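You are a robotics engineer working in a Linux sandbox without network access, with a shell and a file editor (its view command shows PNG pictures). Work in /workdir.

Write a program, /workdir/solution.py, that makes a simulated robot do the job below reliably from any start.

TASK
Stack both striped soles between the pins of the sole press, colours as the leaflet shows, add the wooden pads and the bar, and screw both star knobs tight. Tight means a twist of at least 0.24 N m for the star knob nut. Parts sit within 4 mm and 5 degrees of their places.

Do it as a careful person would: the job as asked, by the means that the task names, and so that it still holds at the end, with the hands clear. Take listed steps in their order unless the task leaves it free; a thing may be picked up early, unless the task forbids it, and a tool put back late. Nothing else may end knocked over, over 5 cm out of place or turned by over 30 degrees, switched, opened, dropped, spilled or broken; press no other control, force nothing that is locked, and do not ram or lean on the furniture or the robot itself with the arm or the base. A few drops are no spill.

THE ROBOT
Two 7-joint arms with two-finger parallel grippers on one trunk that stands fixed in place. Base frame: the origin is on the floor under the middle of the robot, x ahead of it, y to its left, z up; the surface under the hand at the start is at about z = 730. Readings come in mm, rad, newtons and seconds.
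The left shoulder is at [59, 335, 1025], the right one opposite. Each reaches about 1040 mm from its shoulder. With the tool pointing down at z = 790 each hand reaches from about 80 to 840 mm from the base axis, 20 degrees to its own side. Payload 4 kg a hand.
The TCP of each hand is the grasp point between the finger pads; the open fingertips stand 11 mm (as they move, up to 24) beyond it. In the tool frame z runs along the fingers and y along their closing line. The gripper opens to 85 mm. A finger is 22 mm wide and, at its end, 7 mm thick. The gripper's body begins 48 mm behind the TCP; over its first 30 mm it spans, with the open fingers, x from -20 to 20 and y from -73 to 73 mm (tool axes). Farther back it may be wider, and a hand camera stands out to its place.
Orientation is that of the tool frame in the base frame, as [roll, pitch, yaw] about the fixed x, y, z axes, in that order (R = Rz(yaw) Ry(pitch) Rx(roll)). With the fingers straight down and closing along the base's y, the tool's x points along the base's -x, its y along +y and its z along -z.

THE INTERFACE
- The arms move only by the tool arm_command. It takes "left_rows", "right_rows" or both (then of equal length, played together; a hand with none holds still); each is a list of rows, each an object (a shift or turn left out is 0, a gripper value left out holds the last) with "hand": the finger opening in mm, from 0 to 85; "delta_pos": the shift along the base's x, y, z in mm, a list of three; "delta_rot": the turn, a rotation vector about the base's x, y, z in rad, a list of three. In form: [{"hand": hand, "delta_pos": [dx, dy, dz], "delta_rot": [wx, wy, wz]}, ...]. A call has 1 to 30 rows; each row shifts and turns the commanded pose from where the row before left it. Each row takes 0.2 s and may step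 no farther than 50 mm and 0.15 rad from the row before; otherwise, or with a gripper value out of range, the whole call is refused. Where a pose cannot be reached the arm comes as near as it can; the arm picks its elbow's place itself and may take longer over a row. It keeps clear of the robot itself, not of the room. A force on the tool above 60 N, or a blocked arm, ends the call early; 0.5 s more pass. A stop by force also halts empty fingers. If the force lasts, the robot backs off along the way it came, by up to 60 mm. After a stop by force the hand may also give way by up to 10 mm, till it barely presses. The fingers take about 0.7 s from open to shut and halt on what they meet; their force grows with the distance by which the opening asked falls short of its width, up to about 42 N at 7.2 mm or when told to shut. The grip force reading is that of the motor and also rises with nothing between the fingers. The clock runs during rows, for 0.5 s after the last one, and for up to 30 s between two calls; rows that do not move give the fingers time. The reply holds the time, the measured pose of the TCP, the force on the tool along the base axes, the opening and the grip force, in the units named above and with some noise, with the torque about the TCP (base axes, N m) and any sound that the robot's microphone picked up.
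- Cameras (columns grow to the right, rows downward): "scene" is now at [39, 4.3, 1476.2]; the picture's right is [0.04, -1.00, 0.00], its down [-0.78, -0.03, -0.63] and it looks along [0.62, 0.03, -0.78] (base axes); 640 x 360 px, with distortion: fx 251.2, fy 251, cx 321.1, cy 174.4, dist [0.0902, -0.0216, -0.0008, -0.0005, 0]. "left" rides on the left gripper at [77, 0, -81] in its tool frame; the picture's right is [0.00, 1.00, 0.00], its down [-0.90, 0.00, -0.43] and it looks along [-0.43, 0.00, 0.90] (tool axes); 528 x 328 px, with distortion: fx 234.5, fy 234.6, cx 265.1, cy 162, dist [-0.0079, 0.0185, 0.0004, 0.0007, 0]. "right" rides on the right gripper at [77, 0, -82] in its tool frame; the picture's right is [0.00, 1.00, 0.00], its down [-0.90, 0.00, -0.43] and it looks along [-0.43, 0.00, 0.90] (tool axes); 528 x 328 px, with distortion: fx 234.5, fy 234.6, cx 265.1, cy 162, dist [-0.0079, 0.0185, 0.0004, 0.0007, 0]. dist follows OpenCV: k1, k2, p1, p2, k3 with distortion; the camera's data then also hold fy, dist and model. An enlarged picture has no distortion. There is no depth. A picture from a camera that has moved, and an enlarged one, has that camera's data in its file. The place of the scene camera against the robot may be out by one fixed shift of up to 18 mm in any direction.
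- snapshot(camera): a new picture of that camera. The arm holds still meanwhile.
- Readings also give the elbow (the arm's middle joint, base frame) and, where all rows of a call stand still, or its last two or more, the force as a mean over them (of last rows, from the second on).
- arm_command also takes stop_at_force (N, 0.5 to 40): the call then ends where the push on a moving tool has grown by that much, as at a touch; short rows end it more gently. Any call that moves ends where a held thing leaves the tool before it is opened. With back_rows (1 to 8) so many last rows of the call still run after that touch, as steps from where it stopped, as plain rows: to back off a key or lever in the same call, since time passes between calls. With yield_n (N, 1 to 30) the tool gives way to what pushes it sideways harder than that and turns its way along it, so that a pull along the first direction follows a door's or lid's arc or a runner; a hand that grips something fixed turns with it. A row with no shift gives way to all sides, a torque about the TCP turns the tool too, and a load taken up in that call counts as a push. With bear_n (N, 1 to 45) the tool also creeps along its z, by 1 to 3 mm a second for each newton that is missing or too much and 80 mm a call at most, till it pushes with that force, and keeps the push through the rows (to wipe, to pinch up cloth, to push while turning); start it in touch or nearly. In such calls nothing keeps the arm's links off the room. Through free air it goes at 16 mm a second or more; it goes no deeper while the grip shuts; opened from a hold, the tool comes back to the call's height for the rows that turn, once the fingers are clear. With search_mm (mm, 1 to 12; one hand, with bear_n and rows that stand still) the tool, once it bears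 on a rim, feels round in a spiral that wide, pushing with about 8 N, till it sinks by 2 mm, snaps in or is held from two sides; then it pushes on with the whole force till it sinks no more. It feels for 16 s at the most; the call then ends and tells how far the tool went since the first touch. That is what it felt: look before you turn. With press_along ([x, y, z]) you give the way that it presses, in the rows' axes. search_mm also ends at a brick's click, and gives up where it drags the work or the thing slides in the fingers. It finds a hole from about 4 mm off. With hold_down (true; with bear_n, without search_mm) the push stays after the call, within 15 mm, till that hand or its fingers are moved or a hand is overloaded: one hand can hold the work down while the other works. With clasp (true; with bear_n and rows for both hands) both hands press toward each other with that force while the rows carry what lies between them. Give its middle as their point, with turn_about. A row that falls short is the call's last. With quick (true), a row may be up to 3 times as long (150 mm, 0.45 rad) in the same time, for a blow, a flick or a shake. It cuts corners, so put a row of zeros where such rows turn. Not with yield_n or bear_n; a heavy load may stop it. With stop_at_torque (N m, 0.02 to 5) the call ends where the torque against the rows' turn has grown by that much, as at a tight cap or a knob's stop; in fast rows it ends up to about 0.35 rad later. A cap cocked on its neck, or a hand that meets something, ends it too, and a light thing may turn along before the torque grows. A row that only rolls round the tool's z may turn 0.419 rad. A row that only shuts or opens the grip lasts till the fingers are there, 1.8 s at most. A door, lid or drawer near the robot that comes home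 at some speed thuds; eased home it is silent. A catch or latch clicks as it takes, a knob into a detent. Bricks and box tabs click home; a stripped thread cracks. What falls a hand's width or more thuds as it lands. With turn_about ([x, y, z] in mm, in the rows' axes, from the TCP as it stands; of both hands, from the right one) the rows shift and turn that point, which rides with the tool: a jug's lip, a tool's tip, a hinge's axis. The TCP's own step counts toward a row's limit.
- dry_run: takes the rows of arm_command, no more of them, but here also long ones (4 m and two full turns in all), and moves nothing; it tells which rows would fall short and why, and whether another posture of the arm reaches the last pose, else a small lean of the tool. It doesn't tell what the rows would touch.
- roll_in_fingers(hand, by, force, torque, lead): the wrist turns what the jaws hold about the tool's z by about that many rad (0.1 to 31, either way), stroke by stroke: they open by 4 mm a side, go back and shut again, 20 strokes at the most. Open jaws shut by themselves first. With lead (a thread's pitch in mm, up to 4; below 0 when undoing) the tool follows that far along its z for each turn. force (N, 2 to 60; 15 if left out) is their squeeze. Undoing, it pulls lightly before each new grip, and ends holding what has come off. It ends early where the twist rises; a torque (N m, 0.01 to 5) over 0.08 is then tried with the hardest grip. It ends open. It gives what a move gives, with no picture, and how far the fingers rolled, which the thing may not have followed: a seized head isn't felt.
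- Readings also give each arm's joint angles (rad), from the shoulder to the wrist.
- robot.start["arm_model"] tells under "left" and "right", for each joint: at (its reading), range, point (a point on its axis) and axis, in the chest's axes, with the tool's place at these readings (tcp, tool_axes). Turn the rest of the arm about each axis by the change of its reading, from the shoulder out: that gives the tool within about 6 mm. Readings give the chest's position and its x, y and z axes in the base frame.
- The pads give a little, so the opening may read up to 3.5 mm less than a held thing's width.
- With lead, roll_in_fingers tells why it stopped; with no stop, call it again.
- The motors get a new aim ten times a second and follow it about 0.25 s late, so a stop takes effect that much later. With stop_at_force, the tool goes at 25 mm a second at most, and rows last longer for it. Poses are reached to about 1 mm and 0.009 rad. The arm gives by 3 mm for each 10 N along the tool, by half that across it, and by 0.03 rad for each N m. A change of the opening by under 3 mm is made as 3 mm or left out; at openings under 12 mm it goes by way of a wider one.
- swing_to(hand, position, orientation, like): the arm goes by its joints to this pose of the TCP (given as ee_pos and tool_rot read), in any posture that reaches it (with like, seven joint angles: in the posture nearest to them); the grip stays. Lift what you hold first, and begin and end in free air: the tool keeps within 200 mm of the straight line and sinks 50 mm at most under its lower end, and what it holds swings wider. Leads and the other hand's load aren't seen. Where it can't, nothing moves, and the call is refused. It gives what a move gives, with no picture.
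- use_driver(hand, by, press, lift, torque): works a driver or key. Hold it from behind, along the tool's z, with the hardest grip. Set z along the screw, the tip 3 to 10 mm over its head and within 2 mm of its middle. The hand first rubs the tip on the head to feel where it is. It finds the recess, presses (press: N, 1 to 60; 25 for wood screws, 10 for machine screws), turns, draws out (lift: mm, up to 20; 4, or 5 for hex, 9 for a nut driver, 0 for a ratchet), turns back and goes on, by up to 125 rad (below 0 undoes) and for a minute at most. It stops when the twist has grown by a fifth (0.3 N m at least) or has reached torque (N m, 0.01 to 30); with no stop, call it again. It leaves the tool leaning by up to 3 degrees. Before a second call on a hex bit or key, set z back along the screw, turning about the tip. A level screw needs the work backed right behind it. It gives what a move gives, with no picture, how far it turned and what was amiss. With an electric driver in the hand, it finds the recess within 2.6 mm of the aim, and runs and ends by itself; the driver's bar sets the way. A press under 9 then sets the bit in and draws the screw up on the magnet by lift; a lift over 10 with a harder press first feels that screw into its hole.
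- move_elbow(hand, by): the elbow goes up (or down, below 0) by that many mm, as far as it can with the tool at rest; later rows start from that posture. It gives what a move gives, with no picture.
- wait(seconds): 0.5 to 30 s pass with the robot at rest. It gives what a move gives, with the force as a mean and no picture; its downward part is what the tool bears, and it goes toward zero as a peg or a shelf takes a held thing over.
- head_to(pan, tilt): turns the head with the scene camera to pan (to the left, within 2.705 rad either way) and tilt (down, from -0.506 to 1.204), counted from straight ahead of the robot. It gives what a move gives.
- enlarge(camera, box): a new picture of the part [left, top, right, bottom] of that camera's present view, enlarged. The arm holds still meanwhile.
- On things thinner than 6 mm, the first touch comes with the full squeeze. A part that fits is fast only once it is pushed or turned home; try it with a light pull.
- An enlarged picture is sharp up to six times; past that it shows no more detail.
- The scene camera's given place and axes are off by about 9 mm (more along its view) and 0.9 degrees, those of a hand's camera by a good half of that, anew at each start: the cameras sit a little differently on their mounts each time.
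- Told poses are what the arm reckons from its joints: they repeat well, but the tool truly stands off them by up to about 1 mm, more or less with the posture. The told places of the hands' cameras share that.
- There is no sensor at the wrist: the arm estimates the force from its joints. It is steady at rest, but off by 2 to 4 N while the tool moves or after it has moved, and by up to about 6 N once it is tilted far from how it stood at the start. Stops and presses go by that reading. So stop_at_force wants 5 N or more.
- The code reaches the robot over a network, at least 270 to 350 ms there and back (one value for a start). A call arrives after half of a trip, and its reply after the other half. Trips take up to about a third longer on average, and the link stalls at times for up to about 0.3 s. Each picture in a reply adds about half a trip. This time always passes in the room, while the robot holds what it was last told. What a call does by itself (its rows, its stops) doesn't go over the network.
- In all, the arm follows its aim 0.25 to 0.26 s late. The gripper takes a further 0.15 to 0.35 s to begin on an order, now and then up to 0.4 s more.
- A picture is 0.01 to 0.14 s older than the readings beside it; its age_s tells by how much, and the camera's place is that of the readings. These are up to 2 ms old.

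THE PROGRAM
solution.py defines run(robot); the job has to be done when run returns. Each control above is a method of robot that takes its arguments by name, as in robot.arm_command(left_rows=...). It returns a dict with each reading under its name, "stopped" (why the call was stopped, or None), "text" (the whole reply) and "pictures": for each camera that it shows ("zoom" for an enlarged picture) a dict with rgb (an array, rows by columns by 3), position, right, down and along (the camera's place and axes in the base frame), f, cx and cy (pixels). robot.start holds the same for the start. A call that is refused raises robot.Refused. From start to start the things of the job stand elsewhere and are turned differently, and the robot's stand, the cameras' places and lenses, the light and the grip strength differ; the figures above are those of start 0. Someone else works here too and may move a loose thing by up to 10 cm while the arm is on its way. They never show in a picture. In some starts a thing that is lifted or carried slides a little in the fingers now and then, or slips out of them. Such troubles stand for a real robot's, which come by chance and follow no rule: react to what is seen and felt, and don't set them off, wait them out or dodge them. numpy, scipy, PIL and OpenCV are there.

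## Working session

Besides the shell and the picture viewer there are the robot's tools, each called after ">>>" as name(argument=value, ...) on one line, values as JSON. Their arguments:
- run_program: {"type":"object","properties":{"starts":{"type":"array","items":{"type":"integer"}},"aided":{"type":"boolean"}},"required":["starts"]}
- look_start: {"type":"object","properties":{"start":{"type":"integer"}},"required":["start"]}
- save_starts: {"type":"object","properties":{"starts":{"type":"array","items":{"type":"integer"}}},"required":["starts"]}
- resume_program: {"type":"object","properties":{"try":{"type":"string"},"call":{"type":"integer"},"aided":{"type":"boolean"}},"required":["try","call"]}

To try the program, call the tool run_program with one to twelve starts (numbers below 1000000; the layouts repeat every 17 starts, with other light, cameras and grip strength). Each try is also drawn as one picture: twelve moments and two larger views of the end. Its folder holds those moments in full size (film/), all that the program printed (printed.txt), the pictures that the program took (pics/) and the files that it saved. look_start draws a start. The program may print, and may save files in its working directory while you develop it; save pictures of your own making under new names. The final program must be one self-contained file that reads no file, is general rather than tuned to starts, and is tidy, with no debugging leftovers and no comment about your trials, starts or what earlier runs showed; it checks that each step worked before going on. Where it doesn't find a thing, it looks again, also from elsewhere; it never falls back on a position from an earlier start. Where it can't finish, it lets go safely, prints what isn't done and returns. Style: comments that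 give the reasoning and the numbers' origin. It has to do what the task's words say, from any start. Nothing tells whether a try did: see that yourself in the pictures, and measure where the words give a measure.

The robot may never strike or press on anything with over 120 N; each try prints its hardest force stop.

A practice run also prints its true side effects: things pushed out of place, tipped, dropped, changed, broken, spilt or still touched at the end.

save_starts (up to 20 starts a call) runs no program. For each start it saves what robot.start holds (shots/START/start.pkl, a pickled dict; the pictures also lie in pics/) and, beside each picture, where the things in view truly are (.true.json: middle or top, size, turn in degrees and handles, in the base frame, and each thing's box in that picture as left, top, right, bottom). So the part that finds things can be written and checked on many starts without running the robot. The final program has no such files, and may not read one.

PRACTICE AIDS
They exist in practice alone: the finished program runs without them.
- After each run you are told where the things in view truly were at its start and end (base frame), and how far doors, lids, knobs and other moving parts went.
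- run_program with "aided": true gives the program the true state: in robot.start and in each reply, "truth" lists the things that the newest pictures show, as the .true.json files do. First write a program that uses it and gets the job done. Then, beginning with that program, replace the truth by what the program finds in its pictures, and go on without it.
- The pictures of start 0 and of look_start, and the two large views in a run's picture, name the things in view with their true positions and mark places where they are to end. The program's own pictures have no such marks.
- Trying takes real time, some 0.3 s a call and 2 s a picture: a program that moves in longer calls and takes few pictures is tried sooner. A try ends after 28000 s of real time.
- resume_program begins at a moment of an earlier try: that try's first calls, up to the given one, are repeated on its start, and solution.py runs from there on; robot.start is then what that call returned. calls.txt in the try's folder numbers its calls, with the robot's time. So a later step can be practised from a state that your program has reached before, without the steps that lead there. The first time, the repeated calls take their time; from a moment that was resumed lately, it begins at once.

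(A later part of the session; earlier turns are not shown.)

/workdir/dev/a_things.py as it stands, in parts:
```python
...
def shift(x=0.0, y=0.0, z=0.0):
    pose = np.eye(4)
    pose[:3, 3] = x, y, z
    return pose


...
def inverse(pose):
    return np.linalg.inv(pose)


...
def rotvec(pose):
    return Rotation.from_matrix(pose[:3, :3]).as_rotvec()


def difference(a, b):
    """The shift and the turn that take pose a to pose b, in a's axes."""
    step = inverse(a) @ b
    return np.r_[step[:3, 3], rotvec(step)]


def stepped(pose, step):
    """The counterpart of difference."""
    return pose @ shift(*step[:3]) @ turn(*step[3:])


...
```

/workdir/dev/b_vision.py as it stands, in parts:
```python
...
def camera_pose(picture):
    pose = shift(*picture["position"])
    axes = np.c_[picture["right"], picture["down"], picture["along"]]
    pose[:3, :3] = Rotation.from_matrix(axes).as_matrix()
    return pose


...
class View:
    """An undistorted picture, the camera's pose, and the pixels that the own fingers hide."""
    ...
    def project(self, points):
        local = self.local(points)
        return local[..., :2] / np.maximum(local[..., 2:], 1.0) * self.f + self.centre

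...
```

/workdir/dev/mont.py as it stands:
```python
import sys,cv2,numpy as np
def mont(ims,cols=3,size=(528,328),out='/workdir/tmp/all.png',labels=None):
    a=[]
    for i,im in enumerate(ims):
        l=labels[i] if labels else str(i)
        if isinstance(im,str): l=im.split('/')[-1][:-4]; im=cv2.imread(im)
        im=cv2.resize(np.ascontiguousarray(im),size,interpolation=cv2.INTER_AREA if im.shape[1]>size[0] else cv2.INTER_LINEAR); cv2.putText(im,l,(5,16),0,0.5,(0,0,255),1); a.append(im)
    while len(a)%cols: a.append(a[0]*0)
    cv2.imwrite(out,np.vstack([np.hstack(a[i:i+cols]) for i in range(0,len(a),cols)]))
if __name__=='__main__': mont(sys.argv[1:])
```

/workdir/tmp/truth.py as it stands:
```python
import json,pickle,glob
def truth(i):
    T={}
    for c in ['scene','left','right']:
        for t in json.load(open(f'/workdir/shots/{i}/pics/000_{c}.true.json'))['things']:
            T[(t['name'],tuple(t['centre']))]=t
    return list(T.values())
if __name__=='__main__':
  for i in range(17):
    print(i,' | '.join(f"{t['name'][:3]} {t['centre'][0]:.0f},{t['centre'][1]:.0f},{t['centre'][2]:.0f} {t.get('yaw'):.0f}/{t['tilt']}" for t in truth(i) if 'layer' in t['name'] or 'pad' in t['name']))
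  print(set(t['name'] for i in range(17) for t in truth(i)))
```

View /workdir/start0/pics/000_scene.png

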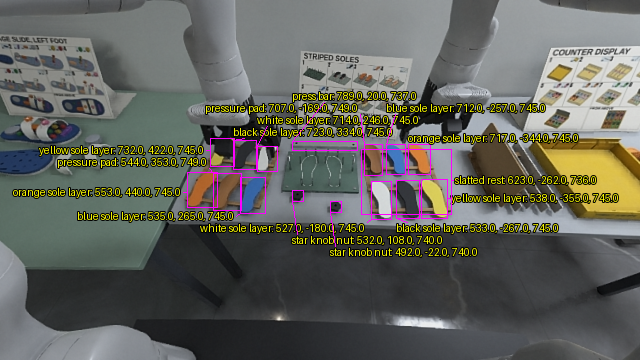

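```bash
cd /workdir && ls runs/006_start0/pics | tail -30 && python dev/mont.py $(ls runs/006_start0/pics/*zoom.png | tail -11) && python dev/t_scene.py
```

```text
042_zoom.json
042_zoom.png
044_zoom.json
044_zoom.png
047_zoom.json
047_zoom.png
049_zoom.json
049_zoom.png
051_zoom.json
051_zoom.png
056_zoom.json
056_zoom.png
057_zoom.json
057_zoom.png
059_zoom.json
059_zoom.png
062_zoom.json
062_zoom.png
064_zoom.json
064_zoom.png
065_zoom.json
065_zoom.png
069_zoom.json
069_zoom.png
070_zoom.json
070_zoom.png
071_zoom.json
071_zoom.png
074_zoom.json
074_zoom.png
[0.97 1.   1.03] [array([0.96, 1.  , 1.03], dtype=float32), array([0.96, 1.  , 1.03], dtype=float32), array([0.96, 1.  , 1.03], dtype=float32), array([0.96, 1.  , 1.03], dtype=float32)]
53 right black layer 0.66s | [ 532. -266.] [ 531.96 -267.23  744.59] [1.6 1.5 3.4] 0.82 | [ 518. -266.] [ 519.63 -265.73  748.83] [-0.2  0.3  5.8] 0.41 | [ 470. -110.] [ 470.62 -110.89  749.68] [ -1.   -0.8 155.4] 0.49 | [ 484. -118.] [ 482.56 -117.82  750.2 ] [ -0.2   0.3 156.1] 0.53 
53 right orange layer 0.66s | [ 716. -344.] [ 717.42 -344.56  745.21] [-1.2  0.1  3.5] 1.0 | [ 702. -344.] [ 717.31 -344.42  745.78] [-1.3  0.3  3.4] 1.0 | [ 730. -342.] [ 717.96 -345.26  746.23] [3.9 1.7 2.9] 1.0 | [ 714. -328.] [ 713.41 -328.26  746.1 ] [ 1.4 -1.3 22.7] 0.36 
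53 right white layer 0.69s | [ 526. -180.] [ 526.95 -179.16  748.17] [ 1.1 -0.5  3. ] 1.0 | [ 540. -176.] [ 526.48 -178.16  746.3 ] [-1.8  0.4  3.7] 1.0 | [ 638. -134.] [ 638.49 -132.58  749.38] [   5.3  -35.3 -173.8] 0.71 | [ 670. -124.] [ 666.88 -120.32  747.65] [-2.2 -8.3  9.3] 0.55 
53 right blue layer 0.69s | [ 710. -256.] [ 712.44 -256.28  746.01] [-0.2  0.6  3.4] 1.0 | [ 696. -256.] [ 712.33 -256.29  746.65] [-0.1  0.9  3.4] 1.0 | [ 724. -254.] [ 712.54 -256.3   745.7 ] [-0.1  0.6  3.4] 1.0 | [ 738. -250.] [ 730.95 -251.69  746.65] [ 2.4 -4.4  9.6] 0.24 
53 right yellow layer 0.69s | [ 540. -350.] [ 537.22 -354.82  747.8 ] [ 0.3 -0.8  3.7] 1.0 | [ 554. -350.] [ 545.97 -351.9   748.6 ] [2.2 2.  6.8] 0.46 | [ 526. -350.] [ 521.17 -351.75  750.85] [-5.1  0.5  6.6] 0.45 | [ 568. -350.] [ 568.52 -350.5   746.38] [   3.1   -2.4 -176. ] 0.33 
53 right pad 0.68s | [ 708. -166.] [ 707.54 -167.15  750.94] [-0.5 -1.3  2.9] 0.99 | [ 694. -166.] [ 707.45 -167.21  751.17] [-0.6 -1.3  2.9] 0.99 | [ 722. -162.] [ 707.67 -167.06  750.65] [-0.6 -1.3  3. ] 0.99 | [ 626. -138.] [ 625.29 -135.39  751.59] [   1.3  -26.2 -173.1] 0.41 
53 left blue layer 0.66s | [ 712. -254.] [ 712.17 -254.26  748.59] [ 0.2 -3.1  7.4] 0.46 | [ 698. -260.] [ 695.42 -260.15  748.55] [ 2.4 -0.4  7.1] 0.36 | [ 726. -256.] [ 728.11 -257.09  746.68] [3.2 3.3 6.9] 0.26 | [ 712. -268.] [ 711.4  -269.12  745.57] [ 3.4  4.1 -8.3] 0.56 
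53 knob 0.09s | [492. -22.] [491.3  -20.12 749.01] [  0.1   1.8 -13.4] 0.87 | [504. -38.] [504.59 -34.51 753.81] [-7.8 -5.2 25.5] 0.48 | [536.  94.] [536.25  95.59 751.51] [  7.5   1.1 -12.7] 0.53 | [ 430. -206.] [ 430.24 -206.77  752.04] [ 5.1 -2.5 13.8] 0.45 
0 press 1.48s | [648.  30.] [649.81  29.41 742.68] [0.3 0.9 0.2] 0.83 | [668.  30.] [669.21  29.04 743.27] [0.6 0.4 0.3] 0.37 | [682.  30.] [681.08  29.2  743.53] [   0.4    0.7 -179.8] 0.34 | [634.  30.] [636.03  31.35 743.81] [-1.2  0.1  0.1] 0.3 
30 press 1.53s | [648.  30.] [648.71  29.37 741.54] [-0.   0.2  0.1] 0.83 | [666.  30.] [666.6   29.33 743.3 ] [0.4 0.8 0.1] 0.33 | [680.  30.] [679.59  31.03 742.56] [-0.6 -0.8 -0.6] 0.31 | [634.  30.] [638.73  30.2  742.93] [-0.4 -0.1  0.2] 0.27 
30 bar 0.82s | [568.  32.] [567.32  34.44 741.76] [-1.5  1.8 -0. ] 0.47 | [728.  32.] [726.77  31.21 747.66] [-1.3  5.  -0.8] 0.45 | [870.  30.] [869.87  28.49 744.25] [-1.   9.5 -9.8] 0.42 | [760.  22.] [763.53  18.88 740.32] [ 4.7 13.1 -9.8] 0.33 
32 bar 0.80s | [788.  18.] [788.78  18.19 742.34] [ 0.3  3.6 -0.2] 0.99 | [732.  30.] [731.29  27.86 745.06] [3.2 1.1 0.3] 0.51 | [760. -12.] [761.41  -7.27 745.79] [-4.6 -1.1 -3.3] 0.38 | [866. -62.] [866.54 -65.57 742.35] [ 4.6  5.1 -4.9] 0.36 
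12 bar 0.80s | [788.  18.] [787.61  19.01 744.21] [-0.7  1.1 -0.9] 0.79 | [848. -64.] [852.17 -62.08 744.03] [ 1.2 14.1 -4.2] 0.44 | [728.  26.] [729.34  24.36 745.19] [0.9 6.4 0.7] 0.53 | [860. 106.] [863.4  106.47 744.32] [  2.    2.7 -56. ] 0.39 
37 knob 0.10s | [492. -22.] [492.02 -23.01 749.92] [  2.3  -1.1 -14.7] 0.87 | [532. 106.] [532.59 107.27 750.33] [-0.6  0.6 -8.8] 0.84 | [490.  -8.] [488.47 -10.77 741.91] [ -1.8  -4.8 -15.1] 0.54 | [380. -14.] [379.88 -13.96 753.76] [ 2.9 -2.5 19.6] 0.23 
41 right black layer 0.73s | [ 532. -268.] [ 532.66 -268.57  746.42] [ 0.3 -0.1  3.5] 0.88 | [ 518. -268.] [ 530.36 -269.7   746.39] [ 4.  -6.7  7.8] 0.87 | [ 434. -298.] [ 431.26 -298.6   747.37] [  -7.8    3.4 -146.4] 0.51 | [ 466. -280.] [ 468.71 -280.35  748.01] [  -0.3    9.4 -173.1] 0.43 
41 right orange layer 0.73s 
41 right white layer 0.72s | [ 528. -180.] [ 527.31 -179.98  747.29] [-0.9 -0.3  3.4] 1.0 | [ 514. -180.] [ 527.25 -179.99  747.25] [-0.8 -0.5  3.3] 1.0 | [ 576. -220.] [ 578.37 -220.85  746.09] [-2.4  2.2  5.8] 0.44 | [ 552. -134.] [ 552.64 -133.6   747.06] [  0.8  20.1 176.9] 0.44 
41 right blue layer 0.71s 
41 right yellow layer 0.70s | [ 536. -350.] [ 537.61 -356.31  747.18] [ 0.1 -0.   3.5] 0.97 | [ 550. -350.] [ 537.63 -356.33  747.16] [ 0.1 -0.   3.4] 0.97 | [ 518. -350.] [ 514.33 -352.09  747.68] [-5.1 -3.8 11.2] 0.48 | [ 564. -346.] [ 565.2  -347.83  747.58] [ 3.7 -0.3 15.6] 0.26 
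```

View /workdir/tmp/all.png

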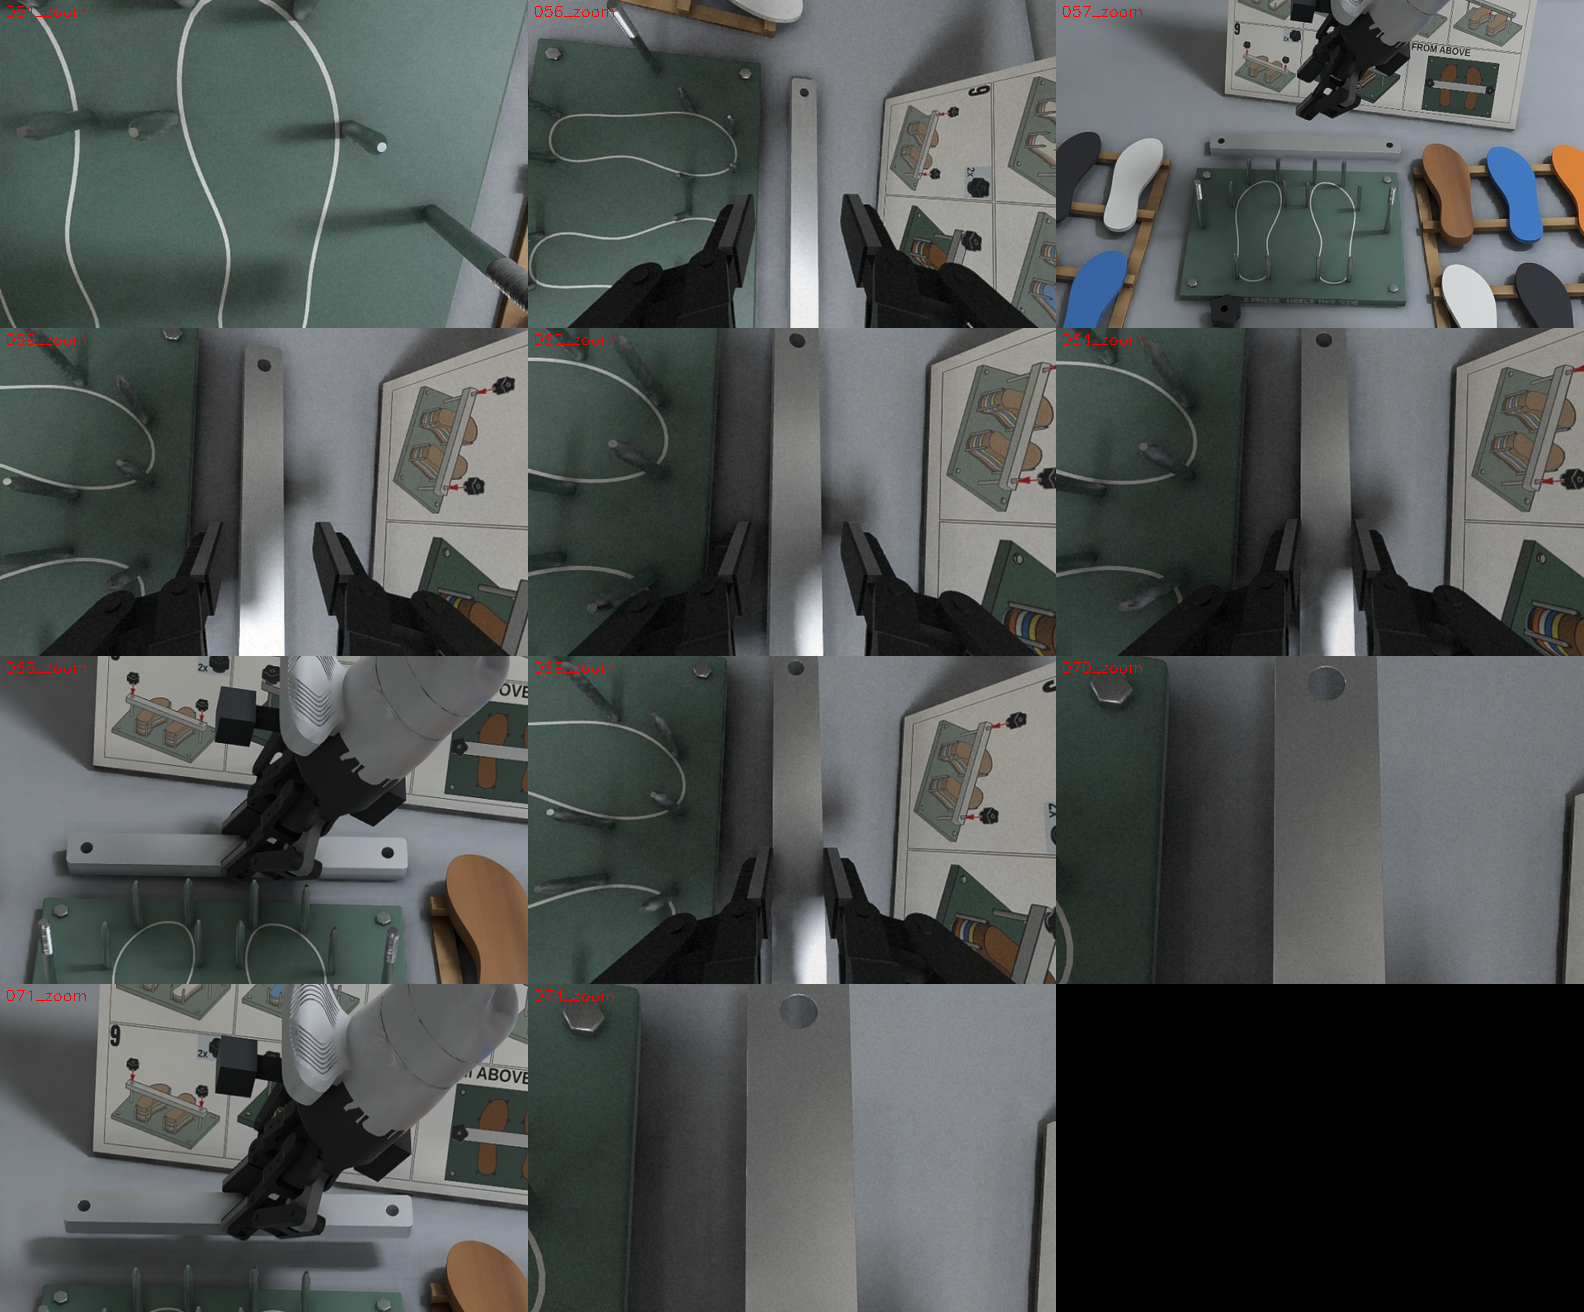

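```bash
cd /workdir && python dev/t_gap.py && python - <<'E'
import sys,pickle; sys.path.insert(0,'tmp')
from truth import truth
import numpy as np
for i in list(range(0,37,3)):
    s=pickle.load(open(f'shots/{i}/start.pkl','rb'))
    print(i,sorted(set(t['centre'][2] for t in truth(i))), s['head pan, tilt'], np.round(s['pictures']['scene']['position']), s['chest position'])
print(s.keys()); print(truth(0)[0])
L=pickle.load(open('runs/006_start0/bar.pkl','rb'))
for l in L: print(l['h'],l['pic']['rgb'].shape,l['pic']['f'],l['pic']['cx'],l['pic']['cy'],l['r']['right_finger_gap'])
print(L[0]['keys'].keys(), L[0]['pic'].keys())
E
```

```text
0 [789.0, 20.0, 737.0] -90.0 [649.2  31.9] 1.0 [np.float64(0.79), np.float64(0.46), np.float64(0.79), np.float64(0.5)]
1 [781.0, -55.0, 737.0] -98.0 [646.5 -84.1] 0.4 [np.float64(0.77), np.float64(0.77), np.float64(0.76), np.float64(0.33)]
2 [740.0, -6.0, 737.0] -99.0 [627.9 -15.9] 0.2 [np.float64(0.65), np.float64(0.65), np.float64(0.53), np.float64(0.44)]
3 [704.0, -69.0, 737.0] -94.0 [580.2 -49.1] -0.6 [np.float64(0.6), np.float64(0.38), np.float64(0.42), np.float64(0.48)]
4 [775.0, 51.0, 737.0] -83.0 [659.4  60.9] -0.2 [np.float64(0.71), np.float64(0.71), np.float64(0.42), np.float64(0.71)]
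5 [794.0, 51.0, 737.0] -83.0 [679.6   9.1] 1.0 [np.float64(0.8), np.float64(0.8), np.float64(0.79), np.float64(0.36)]
6 [758.0, 47.0, 737.0] -86.0 [627.1  30.1] 0.6 [np.float64(0.81), np.float64(0.82), np.float64(0.81), np.float64(0.44)]
7 [683.0, -113.0, 737.0] -92.0 [ 554.5 -126.9] 0.7 [np.float64(0.8), np.float64(0.47), np.float64(0.8), np.float64(0.44)]
8 [691.0, 86.0, 737.0] -100.0 [544.5  92.3] -0.4 [np.float64(0.83), np.float64(0.39), np.float64(0.82), np.float64(0.35)]
9 [718.0, -98.0, 737.0] -94.0 [ 588.4 -123.6] -0.1 [np.float64(0.68), np.float64(0.52), np.float64(0.51), np.float64(0.61)]
10 [796.0, -10.0, 737.0] -91.0 [651.8 -12.6] 0.4 [np.float64(0.8), np.float64(0.8), np.float64(0.8), np.float64(0.55)]
11 [723.0, -120.0, 737.0] -90.0 [ 645.6 -116.6] 1.2 [np.float64(0.43), np.float64(0.51), np.float64(0.6), np.float64(0.41)]
12 [717.0, -106.0, 737.0] -89.0 [ 603.5 -103.6] -0.1 [np.float64(0.65), np.float64(0.61), np.float64(0.65), np.float64(0.66)]
13 [721.0, -102.0, 737.0] -95.0 [ 544.6 -136.2] 0.2 [np.float64(0.84), np.float64(0.32), np.float64(0.83), np.float64(0.37)]
14 [725.0, -10.0, 737.0] -85.0 [534.4 -22.9] 0.4 [np.float64(0.83), np.float64(0.83), np.float64(0.83), np.float64(0.46)]
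15 [692.0, -14.0, 737.0] -90.0 [552.2 -21.9] 0.2 [np.float64(0.82), np.float64(0.48), np.float64(0.81), np.float64(0.48)]
16 [825.0, -29.0, 737.0] -96.0 [681.  -20.9] -1.0 [np.float64(0.72), np.float64(0.72), np.float64(0.36), np.float64(0.37)]
0 [736.0, 737.0, 740.0, 745.0, 749.0] [0.045, 0.895] [  39.    4. 1476.] [0.1, 0.0, 1025.0]
3 [736.0, 737.0, 740.0, 745.0, 749.0] [-0.199, 0.955] [  32.  -18. 1471.] [-0.2, 0.1, 1024.8]
6 [736.0, 737.0, 740.0, 745.0, 749.0] [0.113, 0.908] [  38.   11. 1475.] [-0.0, 0.0, 1024.8]
9 [736.0, 737.0, 740.0, 745.0, 749.0] [-0.099, 0.918] [  37.   -9. 1474.] [0.1, 0.0, 1024.7]
12 [736.0, 737.0, 740.0, 745.0, 749.0] [-0.407, 0.806] [  37.  -40. 1485.] [0.1, 0.1, 1025.0]
15 [736.0, 737.0, 740.0, 745.0, 749.0] [0.056, 1.007] [  29.    5. 1466.] [0.1, -0.0, 1024.7]
18 [736.0, 737.0, 740.0, 745.0, 749.0] [-0.115, 0.89] [  39.  -11. 1477.] [-0.1, 0.1, 1024.8]
21 [736.0, 737.0, 740.0, 745.0, 749.0] [0.119, 0.901] [  38.   11. 1476.] [0.1, 0.0, 1024.9]
24 [736.0, 737.0, 740.0, 745.0, 749.0] [-0.197, 0.963] [  32.  -18. 1470.] [-0.1, -0.0, 1024.9]
27 [736.0, 737.0, 740.0, 745.0, 749.0] [-0.133, 0.915] [  37.  -12. 1474.] [-0.0, -0.1, 1024.8]
30 [736.0, 737.0, 740.0, 745.0, 749.0] [-0.236, 0.918] [  35.  -22. 1474.] [0.0, -0.2, 1024.8]
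33 [736.0, 737.0, 740.0, 745.0, 749.0] [0.033, 0.89] [  39.    3. 1477.] [0.0, -0.1, 1024.7]
36 [736.0, 737.0, 740.0, 745.0, 749.0] [-0.045, 0.927] [  36.   -4. 1473.] [0.0, -0.0, 1024.7]
dict_keys(['stopped', 'text', 't', 'left_ee_pos', 'left_tool_rot', 'left_force', 'left_ft_torque', 'left_finger_gap', 'left_finger_force', 'left_joint angles', 'left_elbow', 'right_ee_pos', 'right_tool_rot', 'right_force', 'right_ft_torque', 'right_finger_gap', 'right_finger_force', 'right_joint angles', 'right_elbow', 'chest position', 'chest axes', 'head pan, tilt', 'pictures', 'arm_model'])
{'name': 'black sole layer', 'centre': [723.0, 334.0, 745.0], 'size': [59.0, 149.0, 6.0], 'yaw': 84.0, 'tilt': 180, 'foot_top_z': [742.0, 748.0], 'box': [513, 210, 540, 244]}
right (328, 528, 3) 234.9 265.4 162.2 45.2
scene (358, 640, 3) 903.8 288.8 265.9 45.2
right (328, 528, 3) 234.9 265.4 162.2 45.2
right (328, 528, 3) 234.9 265.4 162.2 45.2
right (328, 528, 3) 234.9 265.4 162.2 26.1
scene (358, 640, 3) 1613.0 263.3 411.4 26.1
right (328, 528, 3) 234.9 265.4 162.2 26.1
right (328, 528, 3) 537.8 264.4 371.7 26.1
scene (358, 640, 3) 1615.6 263.2 475.4 26.1
right (328, 528, 3) 537.8 264.4 371.7 26.1
dict_keys(['stopped', 'text', '1.00 times; it has an f, cx and cy of its own', 'truth']) dict_keys(['position', 'right', 'down', 'along', 'f', 'cx', 'cy', 'age_s', 'rgb'])
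```

View /workdir/tmp/all.png

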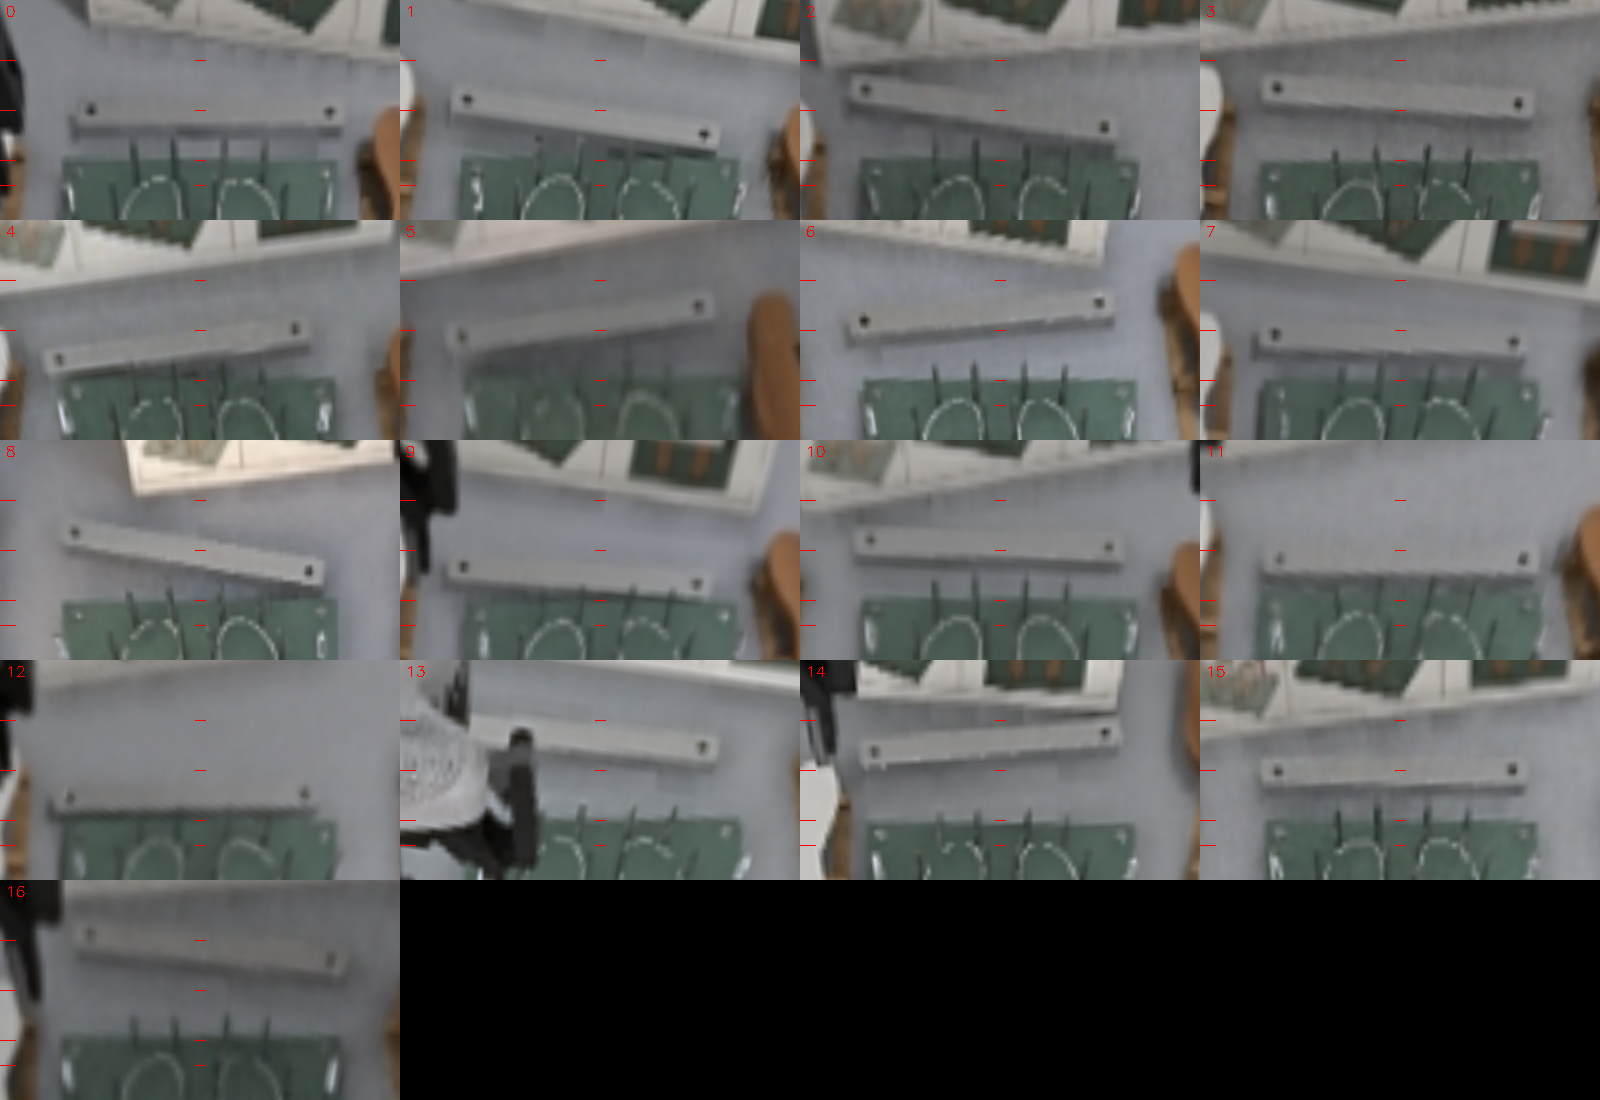

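```bash
cd /workdir
cat > dev/t_fingers.py <<'E'
import sys,pickle; sys.path.insert(0,'dev')
exec(open('dev/a_things.py').read()+open('dev/b_vision.py').read())
from mont import mont
def fingertip(gap): return np.sqrt(57.15**2-(gap/2-4.9)**2)-32.4
def pieces(gap):
    h,t=gap/2,fingertip(gap)
    shapes=[(11,[(h,t),(h+7.5,t),(h+7.5,t-38),(h,t-38)]),
            (13.5,[(h+1,t-36),(h+8,t-32),(h+34,t-42),(h+38,t-52),(h+1,t-50)]),
            (19.5,[(h+6,t-46),(h+18,t-42),(h+38,t-50),(70,-75),(0,-75)])]
    return [np.array([(x,s*y,z) for x in (-w,w) for y,z in prof]) for s in (-1,1) for w,prof in shapes]
L=pickle.load(open('runs/006_start0/bar.pkl','rb')); x,S,_=pickle.load(open('tmp/fit1.pkl','rb'))
L2=pickle.load(open('runs/005_start0/cal0.pkl','rb'))
def tool(r):
    T=shift(*r['right_ee_pos']); T[:3,:3]=Rotation.from_euler('xyz',r['right_tool_rot']).as_matrix(); return T
ms=[inverse(tool(l['r']))@camera_pose(l['pic']) for l in L2 if l['h']=='right']
d=np.array([difference(ms[0],m) for m in ms]); print(d.std(0)); M=stepped(ms[0],np.median(d,0)); print(M[:3,3],rotvec(M))
M=stepped(M,np.r_[x[:3],x[3:6]/1000])
ims=[]
for l in [L[0],L[4],L[6]]+[L2[i] for i in (0,)]:
    v=View(l['pic'],M,np.ones(3)); im=cv2.resize((255*(l['pic']['rgb'][:,:,::-1]/255)**0.5).astype(np.uint8),None,fx=1.5,fy=1.5)
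    for p in pieces(l['r']['right_finger_gap']):
        cv2.polylines(im,[cv2.convexHull((v.project(p)*1.5).astype(np.int32))],True,(0,0,255))
    ims.append(im)
mont(ims,2,(792,492))
E
python dev/t_fingers.py
```

```text
[0.32561335 0.34340059 0.27397669 0.00078788 0.0010712  0.00094501]
[ 76.81541708   0.34278348 -82.49625433] [-0.34909161 -0.34887228  1.54298795]
```

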